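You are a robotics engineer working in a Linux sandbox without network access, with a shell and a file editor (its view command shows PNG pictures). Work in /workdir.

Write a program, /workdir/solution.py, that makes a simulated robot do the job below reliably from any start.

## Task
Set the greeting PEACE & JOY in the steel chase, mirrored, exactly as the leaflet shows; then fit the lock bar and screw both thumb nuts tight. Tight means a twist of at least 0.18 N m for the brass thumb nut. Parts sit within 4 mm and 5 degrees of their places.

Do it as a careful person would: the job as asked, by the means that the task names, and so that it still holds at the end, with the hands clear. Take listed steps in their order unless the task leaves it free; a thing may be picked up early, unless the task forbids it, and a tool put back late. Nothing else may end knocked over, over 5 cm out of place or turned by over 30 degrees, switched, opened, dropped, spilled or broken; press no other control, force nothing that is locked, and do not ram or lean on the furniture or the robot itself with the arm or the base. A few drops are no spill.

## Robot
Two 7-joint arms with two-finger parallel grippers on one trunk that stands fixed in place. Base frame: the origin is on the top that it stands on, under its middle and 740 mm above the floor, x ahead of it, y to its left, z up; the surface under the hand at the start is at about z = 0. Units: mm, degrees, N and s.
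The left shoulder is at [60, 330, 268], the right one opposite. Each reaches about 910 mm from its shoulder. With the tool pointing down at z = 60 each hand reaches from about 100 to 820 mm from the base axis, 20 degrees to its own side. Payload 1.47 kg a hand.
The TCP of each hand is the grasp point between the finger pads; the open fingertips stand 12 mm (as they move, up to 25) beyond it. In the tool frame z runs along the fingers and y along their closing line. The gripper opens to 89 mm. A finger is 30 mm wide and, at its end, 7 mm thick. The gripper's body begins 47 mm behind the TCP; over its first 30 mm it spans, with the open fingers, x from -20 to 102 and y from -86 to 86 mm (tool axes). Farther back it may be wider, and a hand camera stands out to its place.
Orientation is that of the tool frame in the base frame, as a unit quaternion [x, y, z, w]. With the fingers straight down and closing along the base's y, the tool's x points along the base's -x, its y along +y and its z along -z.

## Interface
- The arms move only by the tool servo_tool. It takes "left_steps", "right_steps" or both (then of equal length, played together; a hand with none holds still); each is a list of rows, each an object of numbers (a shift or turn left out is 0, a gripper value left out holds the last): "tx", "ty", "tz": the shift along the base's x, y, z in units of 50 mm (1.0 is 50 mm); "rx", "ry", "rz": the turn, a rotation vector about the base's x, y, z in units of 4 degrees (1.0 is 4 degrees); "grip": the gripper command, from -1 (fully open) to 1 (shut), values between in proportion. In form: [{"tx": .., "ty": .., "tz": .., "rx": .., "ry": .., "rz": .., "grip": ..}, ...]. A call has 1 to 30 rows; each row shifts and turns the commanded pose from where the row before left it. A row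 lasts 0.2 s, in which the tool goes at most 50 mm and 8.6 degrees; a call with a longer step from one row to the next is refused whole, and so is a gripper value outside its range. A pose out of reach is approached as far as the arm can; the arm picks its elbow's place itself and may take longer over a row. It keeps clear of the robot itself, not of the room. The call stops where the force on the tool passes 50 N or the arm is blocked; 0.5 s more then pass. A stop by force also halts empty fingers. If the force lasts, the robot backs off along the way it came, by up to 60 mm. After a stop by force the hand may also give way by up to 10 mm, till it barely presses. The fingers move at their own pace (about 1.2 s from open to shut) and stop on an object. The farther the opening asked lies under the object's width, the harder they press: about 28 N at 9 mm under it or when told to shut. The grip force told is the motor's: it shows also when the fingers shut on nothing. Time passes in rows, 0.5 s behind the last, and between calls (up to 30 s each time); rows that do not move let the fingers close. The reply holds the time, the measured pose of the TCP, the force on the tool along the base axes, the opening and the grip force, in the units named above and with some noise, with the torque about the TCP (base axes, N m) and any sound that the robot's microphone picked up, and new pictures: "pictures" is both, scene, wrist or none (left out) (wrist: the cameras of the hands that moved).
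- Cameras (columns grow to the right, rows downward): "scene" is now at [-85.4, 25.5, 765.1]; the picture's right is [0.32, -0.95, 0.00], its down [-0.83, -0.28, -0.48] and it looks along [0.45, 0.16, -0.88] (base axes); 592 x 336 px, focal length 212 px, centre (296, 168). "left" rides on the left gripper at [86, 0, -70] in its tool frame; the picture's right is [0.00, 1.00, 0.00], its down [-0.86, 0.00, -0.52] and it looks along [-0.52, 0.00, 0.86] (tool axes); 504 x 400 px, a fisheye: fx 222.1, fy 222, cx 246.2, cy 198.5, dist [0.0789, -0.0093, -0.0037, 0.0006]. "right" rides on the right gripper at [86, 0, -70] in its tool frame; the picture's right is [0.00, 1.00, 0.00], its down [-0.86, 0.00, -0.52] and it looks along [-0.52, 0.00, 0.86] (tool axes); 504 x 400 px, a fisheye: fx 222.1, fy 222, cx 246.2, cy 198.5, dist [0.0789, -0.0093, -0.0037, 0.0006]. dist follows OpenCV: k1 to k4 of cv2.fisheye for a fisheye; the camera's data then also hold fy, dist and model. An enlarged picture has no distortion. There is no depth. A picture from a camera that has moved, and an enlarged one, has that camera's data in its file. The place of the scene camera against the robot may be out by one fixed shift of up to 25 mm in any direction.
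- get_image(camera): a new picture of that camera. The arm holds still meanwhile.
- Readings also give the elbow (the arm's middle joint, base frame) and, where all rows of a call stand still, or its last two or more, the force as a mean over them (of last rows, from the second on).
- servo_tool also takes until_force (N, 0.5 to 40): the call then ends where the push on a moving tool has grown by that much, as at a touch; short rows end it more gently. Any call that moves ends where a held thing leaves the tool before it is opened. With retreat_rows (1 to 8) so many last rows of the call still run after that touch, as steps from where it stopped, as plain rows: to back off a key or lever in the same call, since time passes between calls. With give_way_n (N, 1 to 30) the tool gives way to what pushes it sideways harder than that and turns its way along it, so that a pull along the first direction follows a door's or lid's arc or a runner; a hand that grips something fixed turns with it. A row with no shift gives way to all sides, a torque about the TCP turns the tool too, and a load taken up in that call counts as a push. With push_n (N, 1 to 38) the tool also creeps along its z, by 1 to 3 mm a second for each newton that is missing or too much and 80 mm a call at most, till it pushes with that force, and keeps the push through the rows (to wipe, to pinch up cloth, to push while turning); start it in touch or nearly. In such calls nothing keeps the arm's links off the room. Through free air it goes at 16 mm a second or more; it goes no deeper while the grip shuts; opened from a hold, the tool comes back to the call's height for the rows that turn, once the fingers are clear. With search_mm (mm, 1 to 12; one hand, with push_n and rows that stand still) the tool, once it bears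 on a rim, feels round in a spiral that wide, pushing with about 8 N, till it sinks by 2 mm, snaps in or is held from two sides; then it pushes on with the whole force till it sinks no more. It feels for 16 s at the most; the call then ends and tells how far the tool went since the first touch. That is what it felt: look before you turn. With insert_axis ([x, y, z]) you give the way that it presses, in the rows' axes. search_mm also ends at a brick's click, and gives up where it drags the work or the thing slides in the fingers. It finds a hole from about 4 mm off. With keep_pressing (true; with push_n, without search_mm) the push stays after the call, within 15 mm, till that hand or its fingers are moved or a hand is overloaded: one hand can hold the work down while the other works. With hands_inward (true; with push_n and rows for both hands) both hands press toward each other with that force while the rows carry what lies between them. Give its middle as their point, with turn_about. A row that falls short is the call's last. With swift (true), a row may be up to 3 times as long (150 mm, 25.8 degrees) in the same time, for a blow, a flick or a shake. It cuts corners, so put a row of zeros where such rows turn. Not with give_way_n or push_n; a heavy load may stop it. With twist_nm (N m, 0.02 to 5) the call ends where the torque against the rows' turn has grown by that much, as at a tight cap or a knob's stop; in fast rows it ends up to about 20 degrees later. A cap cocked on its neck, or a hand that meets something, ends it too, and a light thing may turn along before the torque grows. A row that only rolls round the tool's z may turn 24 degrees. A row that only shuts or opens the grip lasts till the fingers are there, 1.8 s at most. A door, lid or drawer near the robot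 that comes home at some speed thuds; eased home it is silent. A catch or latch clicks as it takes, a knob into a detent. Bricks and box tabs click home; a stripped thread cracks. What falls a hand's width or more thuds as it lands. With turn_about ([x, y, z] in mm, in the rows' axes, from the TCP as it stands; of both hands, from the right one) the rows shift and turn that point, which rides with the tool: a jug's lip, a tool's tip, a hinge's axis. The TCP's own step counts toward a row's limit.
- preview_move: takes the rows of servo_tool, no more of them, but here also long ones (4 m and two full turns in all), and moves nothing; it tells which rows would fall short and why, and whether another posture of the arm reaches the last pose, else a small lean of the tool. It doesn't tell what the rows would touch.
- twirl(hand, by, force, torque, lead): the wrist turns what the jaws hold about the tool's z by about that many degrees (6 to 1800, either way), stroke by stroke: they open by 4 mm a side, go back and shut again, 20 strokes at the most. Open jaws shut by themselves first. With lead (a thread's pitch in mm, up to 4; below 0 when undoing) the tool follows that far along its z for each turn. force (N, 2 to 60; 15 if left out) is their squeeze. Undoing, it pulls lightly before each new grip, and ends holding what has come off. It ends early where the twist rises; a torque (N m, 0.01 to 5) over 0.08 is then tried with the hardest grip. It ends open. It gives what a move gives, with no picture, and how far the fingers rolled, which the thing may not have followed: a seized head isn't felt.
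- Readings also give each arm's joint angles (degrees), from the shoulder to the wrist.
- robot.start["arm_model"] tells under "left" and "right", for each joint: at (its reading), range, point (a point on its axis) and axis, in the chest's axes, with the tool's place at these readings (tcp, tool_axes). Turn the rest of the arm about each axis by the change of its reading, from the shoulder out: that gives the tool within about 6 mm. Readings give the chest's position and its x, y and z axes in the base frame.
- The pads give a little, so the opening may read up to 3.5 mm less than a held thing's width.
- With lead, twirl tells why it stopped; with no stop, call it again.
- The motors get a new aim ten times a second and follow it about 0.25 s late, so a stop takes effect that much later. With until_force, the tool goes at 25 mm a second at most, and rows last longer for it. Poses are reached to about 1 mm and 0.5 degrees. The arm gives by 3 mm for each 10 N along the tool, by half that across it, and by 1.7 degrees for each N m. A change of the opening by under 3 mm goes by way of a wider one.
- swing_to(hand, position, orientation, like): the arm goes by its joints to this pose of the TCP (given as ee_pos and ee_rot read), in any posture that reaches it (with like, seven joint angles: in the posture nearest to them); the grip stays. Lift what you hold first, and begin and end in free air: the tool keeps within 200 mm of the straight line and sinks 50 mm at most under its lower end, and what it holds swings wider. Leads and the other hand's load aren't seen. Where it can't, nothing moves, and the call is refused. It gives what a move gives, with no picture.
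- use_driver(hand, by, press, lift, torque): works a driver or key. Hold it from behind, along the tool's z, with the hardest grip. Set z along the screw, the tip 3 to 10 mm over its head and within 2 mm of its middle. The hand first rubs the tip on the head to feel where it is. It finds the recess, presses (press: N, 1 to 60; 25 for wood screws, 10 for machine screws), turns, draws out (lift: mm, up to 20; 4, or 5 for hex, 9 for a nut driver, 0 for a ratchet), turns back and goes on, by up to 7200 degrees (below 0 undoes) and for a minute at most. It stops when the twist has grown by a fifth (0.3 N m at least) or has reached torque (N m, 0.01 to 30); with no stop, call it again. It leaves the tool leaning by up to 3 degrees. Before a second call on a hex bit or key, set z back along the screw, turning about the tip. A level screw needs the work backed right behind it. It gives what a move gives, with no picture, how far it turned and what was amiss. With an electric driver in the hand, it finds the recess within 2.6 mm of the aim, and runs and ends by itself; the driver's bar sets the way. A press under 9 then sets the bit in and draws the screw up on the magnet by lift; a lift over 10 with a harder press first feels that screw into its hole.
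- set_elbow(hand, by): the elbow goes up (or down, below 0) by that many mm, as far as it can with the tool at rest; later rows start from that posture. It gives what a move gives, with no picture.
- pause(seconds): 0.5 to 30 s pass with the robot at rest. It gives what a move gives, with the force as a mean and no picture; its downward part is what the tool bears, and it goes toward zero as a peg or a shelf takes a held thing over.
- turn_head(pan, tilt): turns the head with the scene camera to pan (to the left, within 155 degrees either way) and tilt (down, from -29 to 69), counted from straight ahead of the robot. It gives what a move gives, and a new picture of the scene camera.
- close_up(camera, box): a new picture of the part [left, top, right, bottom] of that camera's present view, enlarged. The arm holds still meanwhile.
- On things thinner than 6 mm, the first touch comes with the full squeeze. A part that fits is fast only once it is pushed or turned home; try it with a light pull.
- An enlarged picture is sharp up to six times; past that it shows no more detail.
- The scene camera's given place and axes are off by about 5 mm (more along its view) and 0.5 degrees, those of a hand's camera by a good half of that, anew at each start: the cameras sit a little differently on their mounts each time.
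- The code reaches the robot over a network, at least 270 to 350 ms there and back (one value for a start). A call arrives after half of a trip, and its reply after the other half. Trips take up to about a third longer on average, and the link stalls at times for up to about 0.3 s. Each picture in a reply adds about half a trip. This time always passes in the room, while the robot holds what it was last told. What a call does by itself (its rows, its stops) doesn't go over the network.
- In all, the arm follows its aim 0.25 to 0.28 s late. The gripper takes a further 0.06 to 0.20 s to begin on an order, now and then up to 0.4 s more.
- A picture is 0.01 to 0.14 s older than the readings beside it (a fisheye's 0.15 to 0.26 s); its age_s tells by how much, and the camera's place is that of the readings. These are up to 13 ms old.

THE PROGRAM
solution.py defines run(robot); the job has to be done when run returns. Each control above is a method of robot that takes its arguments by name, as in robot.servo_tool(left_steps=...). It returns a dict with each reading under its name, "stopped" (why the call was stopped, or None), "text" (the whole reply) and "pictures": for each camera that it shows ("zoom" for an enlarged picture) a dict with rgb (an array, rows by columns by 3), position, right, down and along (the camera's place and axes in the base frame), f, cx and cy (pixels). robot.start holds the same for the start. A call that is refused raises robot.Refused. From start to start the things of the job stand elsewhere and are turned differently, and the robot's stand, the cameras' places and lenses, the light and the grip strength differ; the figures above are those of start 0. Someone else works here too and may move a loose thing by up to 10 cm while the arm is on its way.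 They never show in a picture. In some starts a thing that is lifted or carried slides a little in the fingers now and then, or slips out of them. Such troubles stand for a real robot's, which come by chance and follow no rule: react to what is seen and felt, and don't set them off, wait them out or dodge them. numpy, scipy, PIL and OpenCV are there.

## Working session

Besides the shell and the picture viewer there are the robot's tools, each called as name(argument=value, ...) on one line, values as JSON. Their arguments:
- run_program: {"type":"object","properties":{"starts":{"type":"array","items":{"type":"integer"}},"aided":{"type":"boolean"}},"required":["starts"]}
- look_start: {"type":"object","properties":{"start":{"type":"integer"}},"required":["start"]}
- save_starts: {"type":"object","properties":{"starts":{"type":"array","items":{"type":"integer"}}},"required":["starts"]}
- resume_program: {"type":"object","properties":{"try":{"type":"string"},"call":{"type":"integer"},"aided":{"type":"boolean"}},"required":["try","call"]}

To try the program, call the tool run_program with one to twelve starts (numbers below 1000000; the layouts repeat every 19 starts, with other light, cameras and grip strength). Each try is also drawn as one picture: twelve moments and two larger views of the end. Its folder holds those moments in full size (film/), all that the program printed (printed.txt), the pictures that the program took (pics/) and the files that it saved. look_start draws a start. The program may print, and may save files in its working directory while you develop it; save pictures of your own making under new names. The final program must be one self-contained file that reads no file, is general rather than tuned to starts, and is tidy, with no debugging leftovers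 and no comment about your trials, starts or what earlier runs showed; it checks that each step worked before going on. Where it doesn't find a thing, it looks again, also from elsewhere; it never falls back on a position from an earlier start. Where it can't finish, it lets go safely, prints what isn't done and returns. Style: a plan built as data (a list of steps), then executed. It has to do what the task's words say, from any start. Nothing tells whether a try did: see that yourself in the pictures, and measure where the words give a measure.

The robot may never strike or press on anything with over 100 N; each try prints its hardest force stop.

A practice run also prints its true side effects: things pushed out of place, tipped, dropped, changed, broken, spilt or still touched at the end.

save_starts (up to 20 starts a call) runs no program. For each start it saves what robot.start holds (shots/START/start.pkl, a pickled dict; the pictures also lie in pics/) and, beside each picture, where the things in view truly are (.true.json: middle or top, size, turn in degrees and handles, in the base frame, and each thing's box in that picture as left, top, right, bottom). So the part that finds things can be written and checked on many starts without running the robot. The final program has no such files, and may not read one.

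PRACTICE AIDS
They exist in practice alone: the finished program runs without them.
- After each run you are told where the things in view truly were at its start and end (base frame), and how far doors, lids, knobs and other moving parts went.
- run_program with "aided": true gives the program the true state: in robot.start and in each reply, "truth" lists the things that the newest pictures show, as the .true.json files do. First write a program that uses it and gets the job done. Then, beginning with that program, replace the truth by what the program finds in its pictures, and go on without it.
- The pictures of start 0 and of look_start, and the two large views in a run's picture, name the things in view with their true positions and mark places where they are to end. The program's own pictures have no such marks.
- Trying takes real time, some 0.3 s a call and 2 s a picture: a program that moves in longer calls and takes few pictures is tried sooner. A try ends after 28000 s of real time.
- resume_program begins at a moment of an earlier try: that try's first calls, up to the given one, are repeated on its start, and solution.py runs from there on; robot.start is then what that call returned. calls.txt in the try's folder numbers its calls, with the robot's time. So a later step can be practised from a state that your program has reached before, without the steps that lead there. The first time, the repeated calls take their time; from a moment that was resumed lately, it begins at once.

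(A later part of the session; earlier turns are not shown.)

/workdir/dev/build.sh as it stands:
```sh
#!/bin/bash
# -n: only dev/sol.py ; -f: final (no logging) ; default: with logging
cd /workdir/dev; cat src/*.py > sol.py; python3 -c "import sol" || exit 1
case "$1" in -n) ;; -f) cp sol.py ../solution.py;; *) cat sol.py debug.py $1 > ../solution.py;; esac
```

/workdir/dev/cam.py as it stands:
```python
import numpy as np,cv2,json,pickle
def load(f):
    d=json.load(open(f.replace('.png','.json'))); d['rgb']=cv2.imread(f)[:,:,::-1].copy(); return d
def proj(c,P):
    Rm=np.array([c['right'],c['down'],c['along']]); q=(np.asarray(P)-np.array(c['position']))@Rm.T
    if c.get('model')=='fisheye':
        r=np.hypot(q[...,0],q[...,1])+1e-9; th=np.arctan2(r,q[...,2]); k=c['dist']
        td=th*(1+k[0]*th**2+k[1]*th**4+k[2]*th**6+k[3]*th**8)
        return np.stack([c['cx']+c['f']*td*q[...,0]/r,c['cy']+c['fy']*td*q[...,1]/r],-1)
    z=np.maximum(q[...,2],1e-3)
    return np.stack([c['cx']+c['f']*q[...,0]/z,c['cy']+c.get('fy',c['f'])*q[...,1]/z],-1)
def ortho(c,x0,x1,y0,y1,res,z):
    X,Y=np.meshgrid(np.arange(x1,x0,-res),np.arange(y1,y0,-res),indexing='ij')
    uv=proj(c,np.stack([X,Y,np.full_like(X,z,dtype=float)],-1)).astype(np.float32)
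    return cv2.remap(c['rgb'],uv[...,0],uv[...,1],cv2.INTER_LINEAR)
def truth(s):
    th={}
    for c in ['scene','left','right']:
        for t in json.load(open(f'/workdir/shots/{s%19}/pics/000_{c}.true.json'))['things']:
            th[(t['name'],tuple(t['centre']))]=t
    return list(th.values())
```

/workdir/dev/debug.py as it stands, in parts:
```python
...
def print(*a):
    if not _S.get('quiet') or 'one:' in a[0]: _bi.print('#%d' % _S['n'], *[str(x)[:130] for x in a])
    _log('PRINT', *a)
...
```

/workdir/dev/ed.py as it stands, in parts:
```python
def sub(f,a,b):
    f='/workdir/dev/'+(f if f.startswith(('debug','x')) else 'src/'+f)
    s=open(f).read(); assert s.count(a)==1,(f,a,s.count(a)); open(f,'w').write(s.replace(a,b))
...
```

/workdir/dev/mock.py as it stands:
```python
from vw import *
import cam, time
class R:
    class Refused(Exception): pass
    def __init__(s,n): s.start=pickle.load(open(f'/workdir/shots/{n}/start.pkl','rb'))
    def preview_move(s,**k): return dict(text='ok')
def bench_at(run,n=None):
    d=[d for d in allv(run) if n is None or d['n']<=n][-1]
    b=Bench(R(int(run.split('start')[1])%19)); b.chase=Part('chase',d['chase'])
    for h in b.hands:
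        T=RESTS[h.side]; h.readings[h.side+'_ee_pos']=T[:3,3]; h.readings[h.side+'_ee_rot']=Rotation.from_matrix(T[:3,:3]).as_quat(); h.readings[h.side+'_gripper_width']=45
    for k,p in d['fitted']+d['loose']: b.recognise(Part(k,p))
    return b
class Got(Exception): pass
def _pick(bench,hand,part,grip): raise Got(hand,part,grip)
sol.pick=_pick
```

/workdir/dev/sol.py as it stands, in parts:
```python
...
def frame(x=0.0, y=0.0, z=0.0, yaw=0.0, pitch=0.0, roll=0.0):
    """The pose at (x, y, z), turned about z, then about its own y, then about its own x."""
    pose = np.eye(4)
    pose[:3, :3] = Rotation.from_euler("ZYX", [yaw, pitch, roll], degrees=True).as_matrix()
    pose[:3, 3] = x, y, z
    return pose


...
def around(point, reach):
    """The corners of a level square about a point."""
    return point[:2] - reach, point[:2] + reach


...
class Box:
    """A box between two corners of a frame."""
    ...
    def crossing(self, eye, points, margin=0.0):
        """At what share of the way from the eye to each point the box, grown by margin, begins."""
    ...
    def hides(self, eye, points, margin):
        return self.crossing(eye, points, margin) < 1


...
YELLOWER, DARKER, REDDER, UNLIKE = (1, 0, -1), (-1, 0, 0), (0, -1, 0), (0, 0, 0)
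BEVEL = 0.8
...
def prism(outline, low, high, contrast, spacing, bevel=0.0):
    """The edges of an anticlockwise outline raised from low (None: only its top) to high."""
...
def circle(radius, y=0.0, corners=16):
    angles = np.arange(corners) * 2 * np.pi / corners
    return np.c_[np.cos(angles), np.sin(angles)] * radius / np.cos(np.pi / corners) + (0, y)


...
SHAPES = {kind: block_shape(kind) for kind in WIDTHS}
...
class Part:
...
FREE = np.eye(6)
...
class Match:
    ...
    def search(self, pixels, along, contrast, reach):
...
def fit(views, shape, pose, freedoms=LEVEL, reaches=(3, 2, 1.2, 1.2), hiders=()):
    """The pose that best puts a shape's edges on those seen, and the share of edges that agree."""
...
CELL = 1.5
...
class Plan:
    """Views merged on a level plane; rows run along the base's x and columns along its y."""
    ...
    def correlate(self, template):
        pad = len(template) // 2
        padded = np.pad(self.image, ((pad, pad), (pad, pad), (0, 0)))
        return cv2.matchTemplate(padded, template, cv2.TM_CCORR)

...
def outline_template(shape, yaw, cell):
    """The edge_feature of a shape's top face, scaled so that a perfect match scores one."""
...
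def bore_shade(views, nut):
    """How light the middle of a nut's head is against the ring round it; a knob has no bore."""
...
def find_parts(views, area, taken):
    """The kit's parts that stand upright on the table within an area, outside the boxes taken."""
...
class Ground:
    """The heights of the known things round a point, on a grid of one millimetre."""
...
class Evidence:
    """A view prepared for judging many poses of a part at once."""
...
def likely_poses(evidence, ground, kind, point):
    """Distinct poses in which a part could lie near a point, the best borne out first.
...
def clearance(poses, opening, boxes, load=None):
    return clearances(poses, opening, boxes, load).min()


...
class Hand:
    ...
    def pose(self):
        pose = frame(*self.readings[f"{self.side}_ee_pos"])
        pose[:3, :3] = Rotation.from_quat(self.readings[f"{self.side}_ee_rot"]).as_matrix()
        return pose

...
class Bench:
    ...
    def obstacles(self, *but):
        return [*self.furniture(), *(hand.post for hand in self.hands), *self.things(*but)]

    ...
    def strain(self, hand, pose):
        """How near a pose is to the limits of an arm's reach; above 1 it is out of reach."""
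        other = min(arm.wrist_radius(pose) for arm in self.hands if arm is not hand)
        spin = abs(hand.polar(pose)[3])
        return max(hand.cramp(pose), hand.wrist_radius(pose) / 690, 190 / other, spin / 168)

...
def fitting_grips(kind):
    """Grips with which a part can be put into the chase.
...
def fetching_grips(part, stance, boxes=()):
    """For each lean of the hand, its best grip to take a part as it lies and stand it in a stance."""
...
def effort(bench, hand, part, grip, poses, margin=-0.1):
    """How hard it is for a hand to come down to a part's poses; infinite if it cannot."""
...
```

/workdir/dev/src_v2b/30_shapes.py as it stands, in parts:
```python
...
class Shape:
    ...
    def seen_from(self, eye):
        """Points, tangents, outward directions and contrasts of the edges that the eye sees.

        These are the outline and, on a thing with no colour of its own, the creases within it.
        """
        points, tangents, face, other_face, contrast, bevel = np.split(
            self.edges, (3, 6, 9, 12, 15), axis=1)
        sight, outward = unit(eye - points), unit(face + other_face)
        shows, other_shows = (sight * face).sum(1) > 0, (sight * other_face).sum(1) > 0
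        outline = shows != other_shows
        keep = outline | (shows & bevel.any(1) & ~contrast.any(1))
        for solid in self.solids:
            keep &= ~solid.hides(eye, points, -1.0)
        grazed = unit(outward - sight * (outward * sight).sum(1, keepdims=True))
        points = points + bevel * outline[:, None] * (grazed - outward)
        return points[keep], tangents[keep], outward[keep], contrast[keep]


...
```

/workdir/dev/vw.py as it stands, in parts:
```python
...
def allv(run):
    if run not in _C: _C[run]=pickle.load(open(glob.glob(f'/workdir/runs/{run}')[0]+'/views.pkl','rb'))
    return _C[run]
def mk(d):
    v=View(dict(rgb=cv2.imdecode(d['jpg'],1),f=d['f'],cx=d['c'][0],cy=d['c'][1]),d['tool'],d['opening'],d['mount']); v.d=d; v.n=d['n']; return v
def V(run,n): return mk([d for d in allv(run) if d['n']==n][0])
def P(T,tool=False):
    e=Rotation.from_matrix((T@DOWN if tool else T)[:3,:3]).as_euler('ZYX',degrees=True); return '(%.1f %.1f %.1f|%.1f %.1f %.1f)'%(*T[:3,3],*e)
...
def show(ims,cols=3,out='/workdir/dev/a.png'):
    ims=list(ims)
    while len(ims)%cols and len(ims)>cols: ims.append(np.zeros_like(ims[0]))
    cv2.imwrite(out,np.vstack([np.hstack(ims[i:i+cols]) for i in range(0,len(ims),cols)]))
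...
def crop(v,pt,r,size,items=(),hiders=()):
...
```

```bash
cd /workdir/runs; sed -n 621,637p 025_start67/out.txt | cut -c1-200 | grep -vE "_servo2"; cd ../dev; cat > t.py <<'EOF'
from mock import *
b=bench_at('025_start67',660)
print([(p.kind,P(p.pose)) for p in b.loose], [p.kind for p in b.lines[1]])
part=Part('J',b.chase.pose@frame(52.9,-28.2,8)); b.loose=[p for p in b.loose if p.kind!='J']+[part]
for g in fetching_grips(part,frame(),b.obstacles(part)):
    print(P(g.pose,True),g.play,[round(b.strain(h,part.pose@g.pose),2) for h in b.hands],[round(effort(b,h,part,g,[part.pose],g.margin),2) for h in b.hands])
print()
for g in fitting_grips('J'):
    print(P(g.pose,True),g.play,[round(b.strain(h,part.pose@g.pose),2) for h in b.hands],[round(effort(b,h,part,g,[part.pose],-9),2) for h in b.hands], clearance([part.pose@g.pose],g.opening,b.obstacles(part)), clearance([part.pose@g.pose],g.width,b.obstacles(part)))
EOF
python3 t.py; cd ../runs; python3 - <<'EOF'
import glob,re
for f in sorted(glob.glob('02[045]_start*/out.txt')):
    L=open(f).read().split('\n'); out=[]
    for i,l in enumerate(L):
        m=re.search(r'feel\S* \[(\d+), ([67])\] \((.*?)\|(\S+) (\S+) .*?load \((\S+) (\S+) (\S+)\|',l)
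        if m: out.append('%s:n%s p%.0f z%s%s'%(m[2],m[1],float(m[5]),m[8],'S' if 'STOP' in l else ''))
    print(f[:11],' | '.join(out))
EOF
```

```text
== find the chase and all parts cpu 50
#648 t835 L go.raise_elbow [200] (264.1 183.0 185.3|140.2 -0.2 -0.3)  w 48.9 F [0.5, 0.0, 0.2] J3 -15 EY 477  left hand out of reach, approached as far as the arm can: row 1
#653 t840 L go.raise_elbow [200] (219.1 148.6 211.7|96.5 0.2 0.0)  w 48.9 F [-0.1, 0.2, -0.9] J3 -9 EY 493  left hand out of reach, approached as far as the arm can: row 1
   v643 sees ['J'] (226.7 214.0 7.8|-64.0 -0.8 -0.8) d (1.0 -0.4 -0.2|0.4 -0.8 -0.8) a 0.96 in chase (53.8 -28.6 7.8|0.4 -0.8 -0.8)
== stand up what has fallen cpu 53
PRINT stand up what has fallen: neither hand can get at it
[('bar', '(376.8 338.1 0.0|4.5 0.0 0.0)'), ('nut', '(402.7 143.5 0.0|0.0 0.0 0.0)'), ('nut', '(429.6 322.1 0.0|0.0 0.0 0.0)'), ('&', '(381.7 215.5 0.0|-100.0 0.0 0.0)'), ('spacer', '(415.7 368.3 0.0|-47.1 0.0 0.0)')] ['spacer', 'tree', 'Y', 'O']

(8.5 0.0 35.5|0.0 -0.0 0.0) 9.0 [0.91, 0.98] [np.float64(1.2), np.float64(1.27)] 1.0976554973229582 -0.7768974743670249
(8.5 0.0 35.5|180.0 -0.0 0.0) 9.0 [0.91, 0.98] [np.float64(1.2), np.float64(1.27)] 1.0976554973229582 -0.7768974743670249
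(3.3 0.0 38.9|0.0 22.0 0.0) 9.0 [np.float64(0.74), np.float64(0.9)] [np.float64(1.08), np.float64(1.24)] 0.5322916840809675 -0.7764678646757155
(3.3 0.0 38.9|180.0 -22.0 0.0) 9.0 [np.float64(0.82), 0.71] [np.float64(1.16), np.float64(1.05)] 0.5322916840809604 -0.7764678646757155
020_start19 6:n2 p-0 z8.5 | 6:n1 p-0 z9.4
020_start20 
020_start21 6:n18 p-0 z9.4S | 7:n15 p0 z9.4 | 6:n1 p1 z9.1 | 6:n1 p0 z9.9
020_start22 6:n1 p1 z9.4S | 7:n1 p0 z9.3
020_start24 6:n1 p0 z9.8
020_start25 6:n1 p0 z8.0S | 7:n1 p0 z7.9 | 6:n1 p-0 z10.0
020_start26 
020_start27 6:n2 p1 z9.2
020_start29 
020_start30 6:n2 p-0 z8.5
020_start31 6:n2 p-1 z8.7 | 6:n1 p0 z8.5 | 6:n1 p-0 z8.4
020_start36 6:n1 p0 z9.1 | 6:n2 p-0 z8.6 | 7:n2 p-1 z8.7
024_start48 6:n8 p-22 z8.8 | 6:n4 p-22 z8.5S | 7:n4 p-22 z8.7 | 6:n1 p-22 z9.6 | 6:n1 p22 z8.9
024_start50 6:n2 p22 z9.2S | 7:n2 p22 z9.2S | 6:n10 p-22 z8.9 | 6:n1 p-21 z9.3
024_start51 
025_start60 6:n1 p-0 z7.7
025_start61 
025_start62 
025_start63 6:n1 p1 z9.0S | 7:n1 p0 z9.1
025_start64 6:n23 p-21 z8.7S | 7:n16 p-21 z9.6
025_start65 6:n30 p22 z9.0 | 6:n18 p22 z8.7S | 7:n6 p22 z9.1S
025_start66 6:n1 p-21 z10.3 | 6:n2 p21 z10.5
025_start67 6:n2 p1 z8.9 | 6:n24 p22 z8.6S | 7:n19 p22 z8.6S
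```

```bash
cd /workdir; sed -n '626,629p' runs/025_start67/calls.txt | cut -c1-200; cat > solution.py <<'EOF'
import numpy as np
def run(robot):
    a=np.radians(-64.4); along=np.array([np.cos(a),np.sin(a),0]); side=np.array([-along[1],along[0],0])
    p0=np.array(robot.start['left_ee_pos'])
    def rep(r):
        d=np.array(r['left_ee_pos'])-p0; F=np.array(r['left_ft_force'])
        print(np.round([d@along,d@side,d[2]],1),'F',np.round([F@along,F@side,F[2]],1),r['left_ee_rot'],str(r['stopped'])[:300])
        return -(d@along)
    gone=rep(robot.start)
    for k in range(3):
        left=54-gone
        if left<1: break
        n=int(left/2)+1; s=-along*left/n/50
        r=robot.servo_tool(left_steps=[dict(tx=s[0],ty=s[1])]*n,until_force=5,give_way_n=1.5)
        gone=rep(r)
    print([l for l in r['text'].split('\n') if not l.startswith(('left_','right_'))])
EOF
```

```text
626 806.2 s servo_tool
627 809.5 s servo_tool
628 811.5 s servo_tool
629 813.7 s servo_tool
```

resume_program(try="025_start67", call=627, aided=true)

```text
start 67: the program ran to its end; ended at 817 s after 2 calls; force stops 0; side effects: type o0 is still touched; type j0 is still touched; picture: runs/026_start67/film.png
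truly, at the start (base frame, mm): steel type chase middle [229.0, 274.0, 16.0], turned -64.0 degrees; red star type middle [205.0, 16.0, 12.0], turned -90.0 degrees; letter e type middle [242.0, 464.0, 12.0], turned -69.0 degrees; letter c type middle [454.0, 94.0, 12.0], turned -83.0 degrees; letter a type middle [260.0, 565.0, 12.0], turned -82.0 degrees; letter e type middle [309.0, 70.0, 12.0], turned -82.0 degrees; letter p type middle [336.0, 461.0, 12.0], turned -105.0 degrees; red star type middle [328.0, 565.0, 12.0], turned -55.0 degrees; grey spacer middle [413.0, 438.0, 10.0], turned -83.0 degrees; green tree type middle [340.0, -15.0, 12.0], turned -78.0 degrees; letter y type middle [143.0, 486.0, 12.0], turned -104.0 degrees; letter o type middle [232.0, 82.0, 12.0], turned -118.0 degrees; letter j type middle [289.0, 514.0, 12.0], turned -88.0 degrees; ampersand type middle [381.0, 216.0, 12.0], turned -100.0 degrees; grey spacer middle [366.0, 86.0, 10.0], turned -83.0 degrees; alloy lock bar middle [377.0, 338.0, 6.0], turned 4.0 degrees
truly, at the end (base frame, mm): steel type chase middle [229.0, 274.0, 16.0], turned -64.0 degrees; red star type middle [216.0, 368.0, 20.0], turned -64.0 degrees; letter e type middle [263.0, 270.0, 20.0], turned -64.0 degrees; letter c type middle [238.0, 322.0, 20.0], turned -64.0 degrees; letter a type middle [251.0, 295.0, 20.0], turned -64.0 degrees; letter e type middle [228.0, 344.0, 20.0], turned -64.0 degrees; letter p type middle [273.0, 248.0, 20.0], turned -64.0 degrees; red star type middle [285.0, 224.0, 20.0], turned -64.0 degrees; grey spacer middle [416.0, 369.0, 10.0], turned -47.0 degrees; letter y type middle [186.0, 298.0, 20.0], turned -64.0 degrees; letter o type middle [200.0, 271.0, 20.0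], turned -64.0 degrees; letter j type middle [211.0, 248.0, 20.0], turned -64.0 degrees; ampersand type middle [381.0, 216.0, 12.0], turned -100.0 degrees; grey spacer middle [164.0, 345.0, 18.0], turned -64.0 degrees; alloy lock bar middle [376.0, 338.0, 6.0], turned 4.0 degrees; brass thumb nut middle [402.0, 144.0, 12.0], turned -119.0 degrees
[0. 0. 0.] F [ 0.9 -0.3  0.1] [0.524, 0.829, 0.103, -0.164] stopped in row 11 (left hand): the force on the tool changed by as much as was asked; the commanded pose now lies on the row's line, as far along as the tool got
[-52.1   0.1  -0.1] F [ 0.6 -2.3  0.4] [0.524, 0.829, 0.102, -0.166] None
[-53.5   0.1   0.1] F [ 1.6 -2.7  0. ] [0.523, 0.83, 0.102, -0.165] None
['time: 816.8', "left joints allow a turn about the tool's z of: [350.0, -30.0]", 'chest position: [-0.1, 0.2, 268.0]', 'chest axes: [[1.0, 0.0, 0.0], [0.0, 1.0, 0.0], [0.0, 0.0, 1.0]]', 'head pan, tilt: [48.1, 56.0]']
```

```bash
cd /workdir/dev; cp -r src src_v2c; cat > t.py <<'EOF'
from vw import *
def variant(neck_contrast, bore2):
    head = prism(circle(12.7, corners=40), 12.2, 23.7, YELLOWER, 2.0, BEVEL)
    neck = prism(circle(7.8, corners=28), 0.2, 11.0, neck_contrast, 2.0, BEVEL)
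    bore = prism(circle(3.4), None, 23.7, DARKER, 1.3)
    e=[head, bore, neck[neck[:, 2] < 10.9]]
    if bore2:
        b=bore.copy(); b[:,2]=0.2; b[:,[8,11]]*=-1; e.append(b)
    return replace(SHAPES['nut'],edges=np.vstack(e))
vs=[variant(YELLOWER,0),variant(YELLOWER,1),variant(UNLIKE,1)]
def ev(views,pt):
    return ' | '.join('up %.2f dn %.2f'%(max(fit(views,s,frame(pt[0]+dx,pt[1]+dy,0))[1] for dx,dy in ((0,0),(2,0),(0,2),(-2,0),(0,-2))),fit(views,s,frame(*pt,24,0,0,180),FREE)[1]) for s in vs)
for run,ns,pt in (('025_start60',(1189,1194,1199),(228,25)),('025_start60',(1304,1309,1314),(228,25)),('025_start60',(1172,),(228,25)),('025_start60',(1177,),(228,25)),('025_start63',(1125,1130,1135),(408.6,177.8)),('025_start63',(1267,1272,1277),(408.6,177.8)),('025_start63',(872,877,883),(453,281)),('025_start63',(1142,),(408.6,177.8)),('025_start63',(1147,),(408.6,177.8))):
    print('DOWN',ev([V(run,n) for n in ns],pt))
for r in sorted(glob.glob('/workdir/runs/02[05]_*'))[::2]:
    run=r.split('/')[-1]; a=allv(run); d=next(d for d in a if d['loose']); views=[mk(x) for x in a if x['n']<d['n'] and x['f']<700]
    for k,p in d['loose']:
        if k=='nut': print(run,len(views),ev(views,p[:2,3]))
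EOF
python3 t.py; grep -hE "sees \['nut'\]" ../runs/020*/out.txt | grep -oE " a [0-9.]+" | sort | awk '{print $2}' | head -20 | tr '\n' ' '; sed -n 722,731p ../runs/025_start63/out.txt | cut -c1-190
```

```text
DOWN up 0.44 dn 0.45 | up 0.44 dn 0.51 | up 0.45 dn 0.46
DOWN up 0.50 dn 0.51 | up 0.50 dn 0.49 | up 0.52 dn 0.47
DOWN up 0.57 dn 0.71 | up 0.57 dn 0.81 | up 0.61 dn 0.63
DOWN up 0.49 dn 0.70 | up 0.51 dn 0.76 | up 0.58 dn 0.67
DOWN up 0.50 dn 0.63 | up 0.50 dn 0.67 | up 0.53 dn 0.56
DOWN up 0.45 dn 0.56 | up 0.45 dn 0.54 | up 0.49 dn 0.48
DOWN up 0.80 dn 0.64 | up 0.80 dn 0.54 | up 0.86 dn 0.36
DOWN up 0.51 dn 0.73 | up 0.47 dn 0.76 | up 0.54 dn 0.62
DOWN up 0.37 dn 0.74 | up 0.33 dn 0.79 | up 0.30 dn 0.66
020_start19 13 up 0.62 dn 0.47 | up 0.60 dn 0.22 | up 0.64 dn 0.20
020_start19 13 up 0.76 dn 0.55 | up 0.76 dn 0.48 | up 0.76 dn 0.27
020_start21 13 up 0.83 dn 0.62 | up 0.83 dn 0.51 | up 0.86 dn 0.32
020_start21 13 up 0.72 dn 0.60 | up 0.69 dn 0.50 | up 0.80 dn 0.31
020_start24 13 up 0.64 dn 0.52 | up 0.63 dn 0.45 | up 0.65 dn 0.26
020_start24 13 up 0.76 dn 0.58 | up 0.76 dn 0.47 | up 0.80 dn 0.30
020_start26 13 up 0.64 dn 0.47 | up 0.62 dn 0.26 | up 0.64 dn 0.15
020_start26 13 up 0.61 dn 0.41 | up 0.61 dn 0.28 | up 0.66 dn 0.22
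020_start29 13 up 0.69 dn 0.54 | up 0.68 dn 0.35 | up 0.70 dn 0.25
020_start29 13 up 0.61 dn 0.52 | up 0.59 dn 0.45 | up 0.65 dn 0.28
020_start31 13 up 0.57 dn 0.50 | up 0.56 dn 0.36 | up 0.62 dn 0.27
020_start31 13 up 0.72 dn 0.32 | up 0.68 dn 0.32 | up 0.70 dn 0.27
025_start60 13 up 0.69 dn 0.58 | up 0.69 dn 0.50 | up 0.73 dn 0.31
025_start60 13 up 0.64 dn 0.60 | up 0.63 dn 0.48 | up 0.70 dn 0.30
025_start62 13 up 0.71 dn 0.53 | up 0.70 dn 0.41 | up 0.73 dn 0.26
025_start62 13 up 0.74 dn 0.57 | up 0.74 dn 0.47 | up 0.77 dn 0.29
025_start64 13 up 0.63 dn 0.41 | up 0.63 dn 0.44 | up 0.66 dn 0.27
025_start64 13 up 0.76 dn 0.57 | up 0.75 dn 0.30 | up 0.78 dn 0.21
025_start66 13 up 0.78 dn 0.61 | up 0.78 dn 0.49 | up 0.84 dn 0.32
025_start66 13 up 0.65 dn 0.46 | up 0.65 dn 0.38 | up 0.65 dn 0.24
0.24 0.34 0.35 0.37 0.40 0.47 0.51 0.58 0.59 0.60 0.60 0.60 0.61 0.61 0.63 0.64 0.64 0.65 0.65 0.66 #808 t1115 L move._servo2 [7] (448.5 251.6 71.2|111.3 7.9 -0.1) load (-2.3 151.1 56.7|-156.9 37.4 179.8) w 25.9 F [-0.5, 0.1, -0.4] J3 9 EY 320  
#809 t1117 L move._servo2 [7] (448.2 252.6 70.9|111.4 60.3 -0.7) load (10.3 156.7 55.4|158.6 89.8 134.9) w 25.9 F [0.1, -0.5, -0.9] J3 -2 EY 356  
#810 t1118 L move._servo2 [3] (447.5 252.8 48.2|111.4 60.2 -0.6) load (10.1 155.9 32.7|-174.1 89.8 162.2) w 25.9 F [0.3, -0.6, 0.0] J3 -2 EY 362  
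#811 t1121 L feel._servo2 [6, 3.0] (447.7 252.0 33.6|111.4 60.2 -0.6) load (10.9 156.2 18.1|-174.1 89.8 162.2) w 25.9 F [-0.3, -0.4, -0.5] J3 -1 EY 364  
#812 t1123 L feel._servo2 [7, 3.0] (449.1 251.6 27.7|111.7 60.6 -0.2) load (11.3 157.5 12.3|-25.0 89.8 -48.6) w 25.9 F [0.3, 1.0, 0.8] J3 -1 EY 366  
#813 t1124 L grip._servo2 [1] (449.1 251.5 27.7|111.7 60.6 -0.2)  w 35.4 F [0.3, -0.3, 0.4] J3 -1 EY 366  
#815 t1127 L move._servo2 [3] (439.9 275.9 79.1|111.7 60.5 -0.3)  w 35.4 F [-0.4, -0.3, 0.6] J3 -4 EY 360  
   v816 sees ['nut'] (449.0 245.1 13.0|-53.9 90.0 0.0) d (0.0 -2.2 -0.5|0.0 0.0 -14.0) a 0.18 in chase (11.7 155.3 13.0|37.7 90.0 0.0)
PRINT stand up what has fallen: the nut is not where it should be
== have the hands empty and up cpu 83
```

```bash
cd /workdir/dev; cat > t.py <<'EOF'
from vw import *
ims=[]
for run,ns,g in (('025_start60',(1189,1194,1199),frame(228,25,24,0,0,180)),('025_start63',(872,877,883),frame(453,281,0))):
    vs=[V(run,n) for n in ns]; q,a=fit(vs,SHAPES['nut'],g,FREE); print(P(q),a)
    ims+=[crop(v,Part('nut',q).middle,24,330,[('nut',q)]) for v in vs]
    pt=np.r_[g[:2,3],15]
    plan=Plan(vs,around(pt,100),23.7,CELL,edge_feature); print('outline',plan.correlate(outline_template(SHAPES['nut'],0,CELL)).max(), [P(p.pose) for p in find_parts(vs,around(pt,60),[])], bore_shade(vs,Part('nut',q)))
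    f=[d for d in allv(run) if d['n']==ns[-1]][0]['fallen']; boxes=[Box(*b) for b in f['boxes']]
    ev=[Evidence(v,boxes,pt) for v in vs]
    for p in likely_poses(ev,Ground(boxes,pt),'nut',pt): r=fit(vs,SHAPES['nut'],p,FREE,hiders=boxes); print('  ',P(p),P(r[0]),round(r[1],2))
show(ims)
EOF
python3 t.py
```

```text
(228.7 25.0 23.6|-0.0 2.3 177.8) 0.45021645021645024
outline 0.575419 [] 0.8121863
   (227.4 24.1 24.8|31.9 -3.2 -178.7) (228.7 25.0 23.6|32.1 3.3 179.1) 0.44
   (228.7 30.7 27.3|-32.4 -10.9 161.1) (227.6 28.0 24.1|-33.5 -8.2 170.4) 0.38
(453.5 280.3 -0.7|0.0 -0.8 -1.0) 0.8526785714285714
outline 0.9320604 ['(453.3 280.5 0.0|0.0 0.0 0.0)'] 0.34817812
   (453.3 280.2 48.0|59.5 0.0 180.0) (453.7 280.5 34.3|59.5 0.3 179.9) 0.34
   (461.6 279.5 48.3|40.3 4.4 -167.6) (460.0 280.0 41.5|40.7 6.2 -168.1) 0.24
   (461.3 273.5 47.9|52.4 -1.9 -159.3) (460.0 277.4 38.0|55.0 4.9 -158.5) 0.22
   (443.4 273.6 47.2|-51.5 -3.4 -152.7) (443.2 275.1 39.8|-52.9 -6.0 -150.7) 0.19
   (459.3 279.4 51.0|-94.4 -1.0 162.0) (457.0 280.6 38.2|-94.7 -0.1 168.0) 0.25
```

View /workdir/dev/a.png

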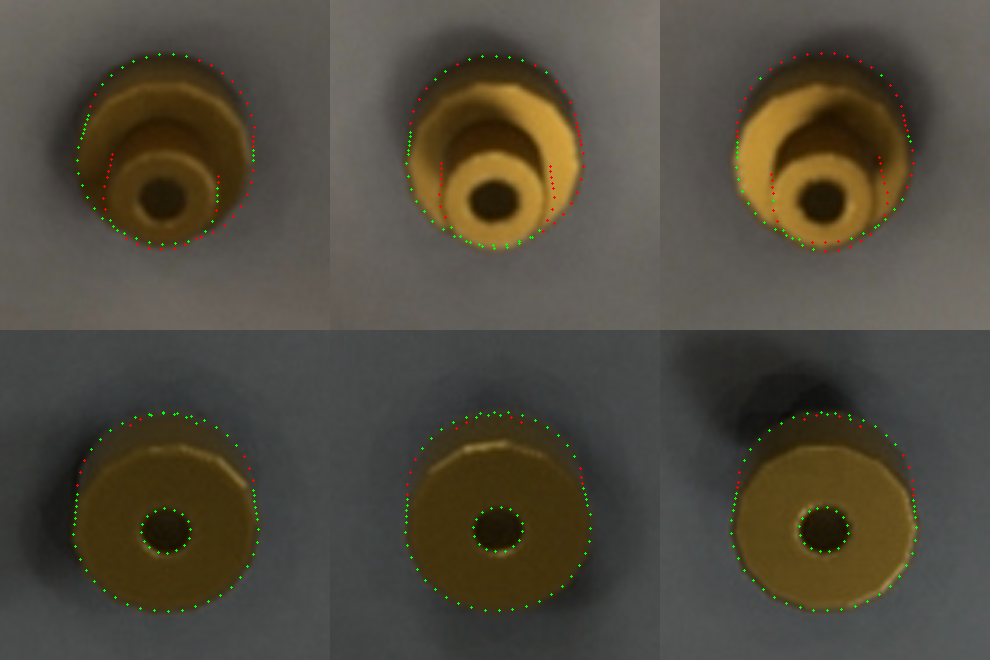

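```bash
cd /workdir/dev; cat > t9.py <<'EOF'
from ed import *
sub('src/30_shapes.py','''        These are the outline and, on a thing with no colour of its own, the creases within it.
''','''        These are the outline, where it stands out against something else, and, on a thing with no
        colour of its own, the creases within it.
''')
sub('src/30_shapes.py','''        for solid in self.solids:
            keep &= ~solid.hides(eye, points, -1.0)
''','''        free_sight = np.where(outline & bevel.any(1), np.inf, 1.0)
        for solid in self.solids:
            keep &= solid.crossing(eye, points, -1.0) >= free_sight
''')
EOF
cat ed.py | head -20; python3 t9.py; ./build.sh -n; cat > t.py <<'EOF'
from vw import *
def variant(r, rim, rn=7.8):
    head = prism(circle(r, corners=40), 12.2, 23.7, YELLOWER, 2.0, BEVEL)
    neck = prism(circle(rn, corners=28), 0.2, 11.0, YELLOWER, 2.0, BEVEL)
    bore = prism(circle(3.4), None, 23.7, DARKER, 1.3)
    e=[head, bore, neck[neck[:, 2] < 10.9]]
    b=bore.copy(); b[:,2]=0.2; b[:,[8,11]]*=-1; e.append(b)
    if rim:
        b=prism(circle(rn-.2,corners=28), None, .2, UNLIKE, 2.0); b[:,[8,11]]*=-1; e.append(b)
    return replace(SHAPES['nut'],edges=np.vstack(e))
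vs=[variant(12.7,0),variant(12.5,0,7.6),variant(12.5,1,7.6),variant(12.3,0,7.6)]
def ev(views,pt):
    return [(max(fit(views,s,frame(pt[0]+dx,pt[1]+dy,0))[1] for dx,dy in ((0,0),(2,0),(0,2),(-2,0),(0,-2))),fit(views,s,frame(*pt,24,0,0,180),FREE)[1]) for s in vs]
f=lambda r:' | '.join('up %.2f dn %.2f'%tuple(x) for x in r)
for run,ns,pt in (('025_start60',(1189,1194,1199),(228,25)),('025_start60',(1304,1309,1314),(228,25)),('025_start60',(1172,),(228,25)),('025_start60',(1177,),(228,25)),('025_start63',(1125,1130,1135),(408.6,177.8)),('025_start63',(1267,1272,1277),(408.6,177.8)),('025_start63',(1142,),(408.6,177.8)),('025_start63',(1147,),(408.6,177.8))):
    print('DOWN',f(ev([V(run,n) for n in ns],pt)))
R=[]
for r in sorted(glob.glob('/workdir/runs/02[05]_*'))[::2]:
    run=r.split('/')[-1]; a=allv(run); d=next(d for d in a if d['loose']); views=[mk(x) for x in a if x['n']<d['n'] and x['f']<700]
    for k,p in d['loose']:
        if k=='nut': R.append(ev(views,p[:2,3]))
print('min ',f(np.min(R,0)));print('mean',f(np.mean(R,0)));print('max ',f(np.max(R,0)))
EOF
python3 t.py
```

```text
def sub(f,a,b):
    f='/workdir/dev/'+(f if f.startswith(('debug','x')) else 'src/'+f)
    s=open(f).read(); assert s.count(a)==1,(f,a,s.count(a)); open(f,'w').write(s.replace(a,b))
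def between(f,a,b,new):
    p='/workdir/dev/src/'+f; s=open(p).read(); i=s.index(a); j=s.index(b,i) if b else len(s)
    open(p,'w').write(s[:i]+new+s[j:])
DOWN up 0.44 dn 0.51 | up 0.44 dn 0.59 | up 0.44 dn 0.60 | up 0.43 dn 0.58
DOWN up 0.50 dn 0.49 | up 0.48 dn 0.65 | up 0.48 dn 0.66 | up 0.45 dn 0.62
DOWN up 0.57 dn 0.81 | up 0.62 dn 0.83 | up 0.62 dn 0.82 | up 0.57 dn 0.75
DOWN up 0.51 dn 0.76 | up 0.42 dn 0.77 | up 0.42 dn 0.79 | up 0.36 dn 0.65
DOWN up 0.50 dn 0.67 | up 0.47 dn 0.75 | up 0.47 dn 0.77 | up 0.39 dn 0.71
DOWN up 0.45 dn 0.54 | up 0.45 dn 0.62 | up 0.45 dn 0.64 | up 0.40 dn 0.58
DOWN up 0.47 dn 0.76 | up 0.44 dn 0.78 | up 0.44 dn 0.82 | up 0.36 dn 0.74
DOWN up 0.33 dn 0.79 | up 0.33 dn 0.84 | up 0.33 dn 0.84 | up 0.33 dn 0.79
min  up 0.56 dn 0.22 | up 0.57 dn 0.26 | up 0.57 dn 0.25 | up 0.57 dn 0.26
mean up 0.68 dn 0.41 | up 0.73 dn 0.42 | up 0.73 dn 0.37 | up 0.72 dn 0.41
max  up 0.83 dn 0.51 | up 0.85 dn 0.52 | up 0.85 dn 0.48 | up 0.85 dn 0.51Traceback (most recent call last):
  File "/workdir/dev/t9.py", line 2, in <module>
    sub('src/30_shapes.py','''        These are the outline and, on a thing with no colour of its own, the creases within it.
    ~~~^^^^^^^^^^^^^^^^^^^^^^^^^^^^^^^^^^^^^^^^^^^^^^^^^^^^^^^^^^^^^^^^^^^^^^^^^^^^^^^^^^^^^^^^^^^^^^^^^^^^^^^^^^^^^^^^^^^^^^
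    ''','''        These are the outline, where it stands out against something else, and, on a thing with no
    ^^^^^^^^^^^^^^^^^^^^^^^^^^^^^^^^^^^^^^^^^^^^^^^^^^^^^^^^^^^^^^^^^^^^^^^^^^^^^^^^^^^^^^^^^^^^^^^^^^^^^^^^^
            colour of its own, the creases within it.
            ^^^^^^^^^^^^^^^^^^^^^^^^^^^^^^^^^^^^^^^^^
    ''')
    ^^^^
  File "/workdir/dev/ed.py", line 3, in sub
    s=open(f).read(); assert s.count(a)==1,(f,a,s.count(a)); open(f,'w').write(s.replace(a,b))
      ~~~~^^^
FileNotFoundError: [Errno 2] No such file or directory: '/workdir/dev/src/src/30_shapes.py'
```

```bash
cd /workdir/dev; sed -i "s#'src/30#'30#" t9.py; python3 t9.py; ./build.sh -n; python3 t.py
```

```text
DOWN up 0.44 dn 0.58 | up 0.44 dn 0.66 | up 0.44 dn 0.68 | up 0.43 dn 0.67
DOWN up 0.50 dn 0.59 | up 0.48 dn 0.73 | up 0.48 dn 0.73 | up 0.45 dn 0.73
DOWN up 0.57 dn 0.88 | up 0.62 dn 0.90 | up 0.62 dn 0.87 | up 0.57 dn 0.85
DOWN up 0.51 dn 0.85 | up 0.42 dn 0.86 | up 0.42 dn 0.84 | up 0.36 dn 0.80
DOWN up 0.50 dn 0.78 | up 0.47 dn 0.86 | up 0.47 dn 0.86 | up 0.39 dn 0.83
DOWN up 0.45 dn 0.64 | up 0.45 dn 0.72 | up 0.45 dn 0.71 | up 0.40 dn 0.68
DOWN up 0.47 dn 0.82 | up 0.44 dn 0.84 | up 0.44 dn 0.87 | up 0.36 dn 0.79
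DOWN up 0.33 dn 0.81 | up 0.33 dn 0.86 | up 0.33 dn 0.85 | up 0.33 dn 0.81
min  up 0.56 dn 0.23 | up 0.57 dn 0.26 | up 0.57 dn 0.28 | up 0.57 dn 0.29
mean up 0.68 dn 0.49 | up 0.73 dn 0.51 | up 0.73 dn 0.43 | up 0.72 dn 0.50
max  up 0.83 dn 0.64 | up 0.85 dn 0.64 | up 0.85 dn 0.52 | up 0.85 dn 0.62
```

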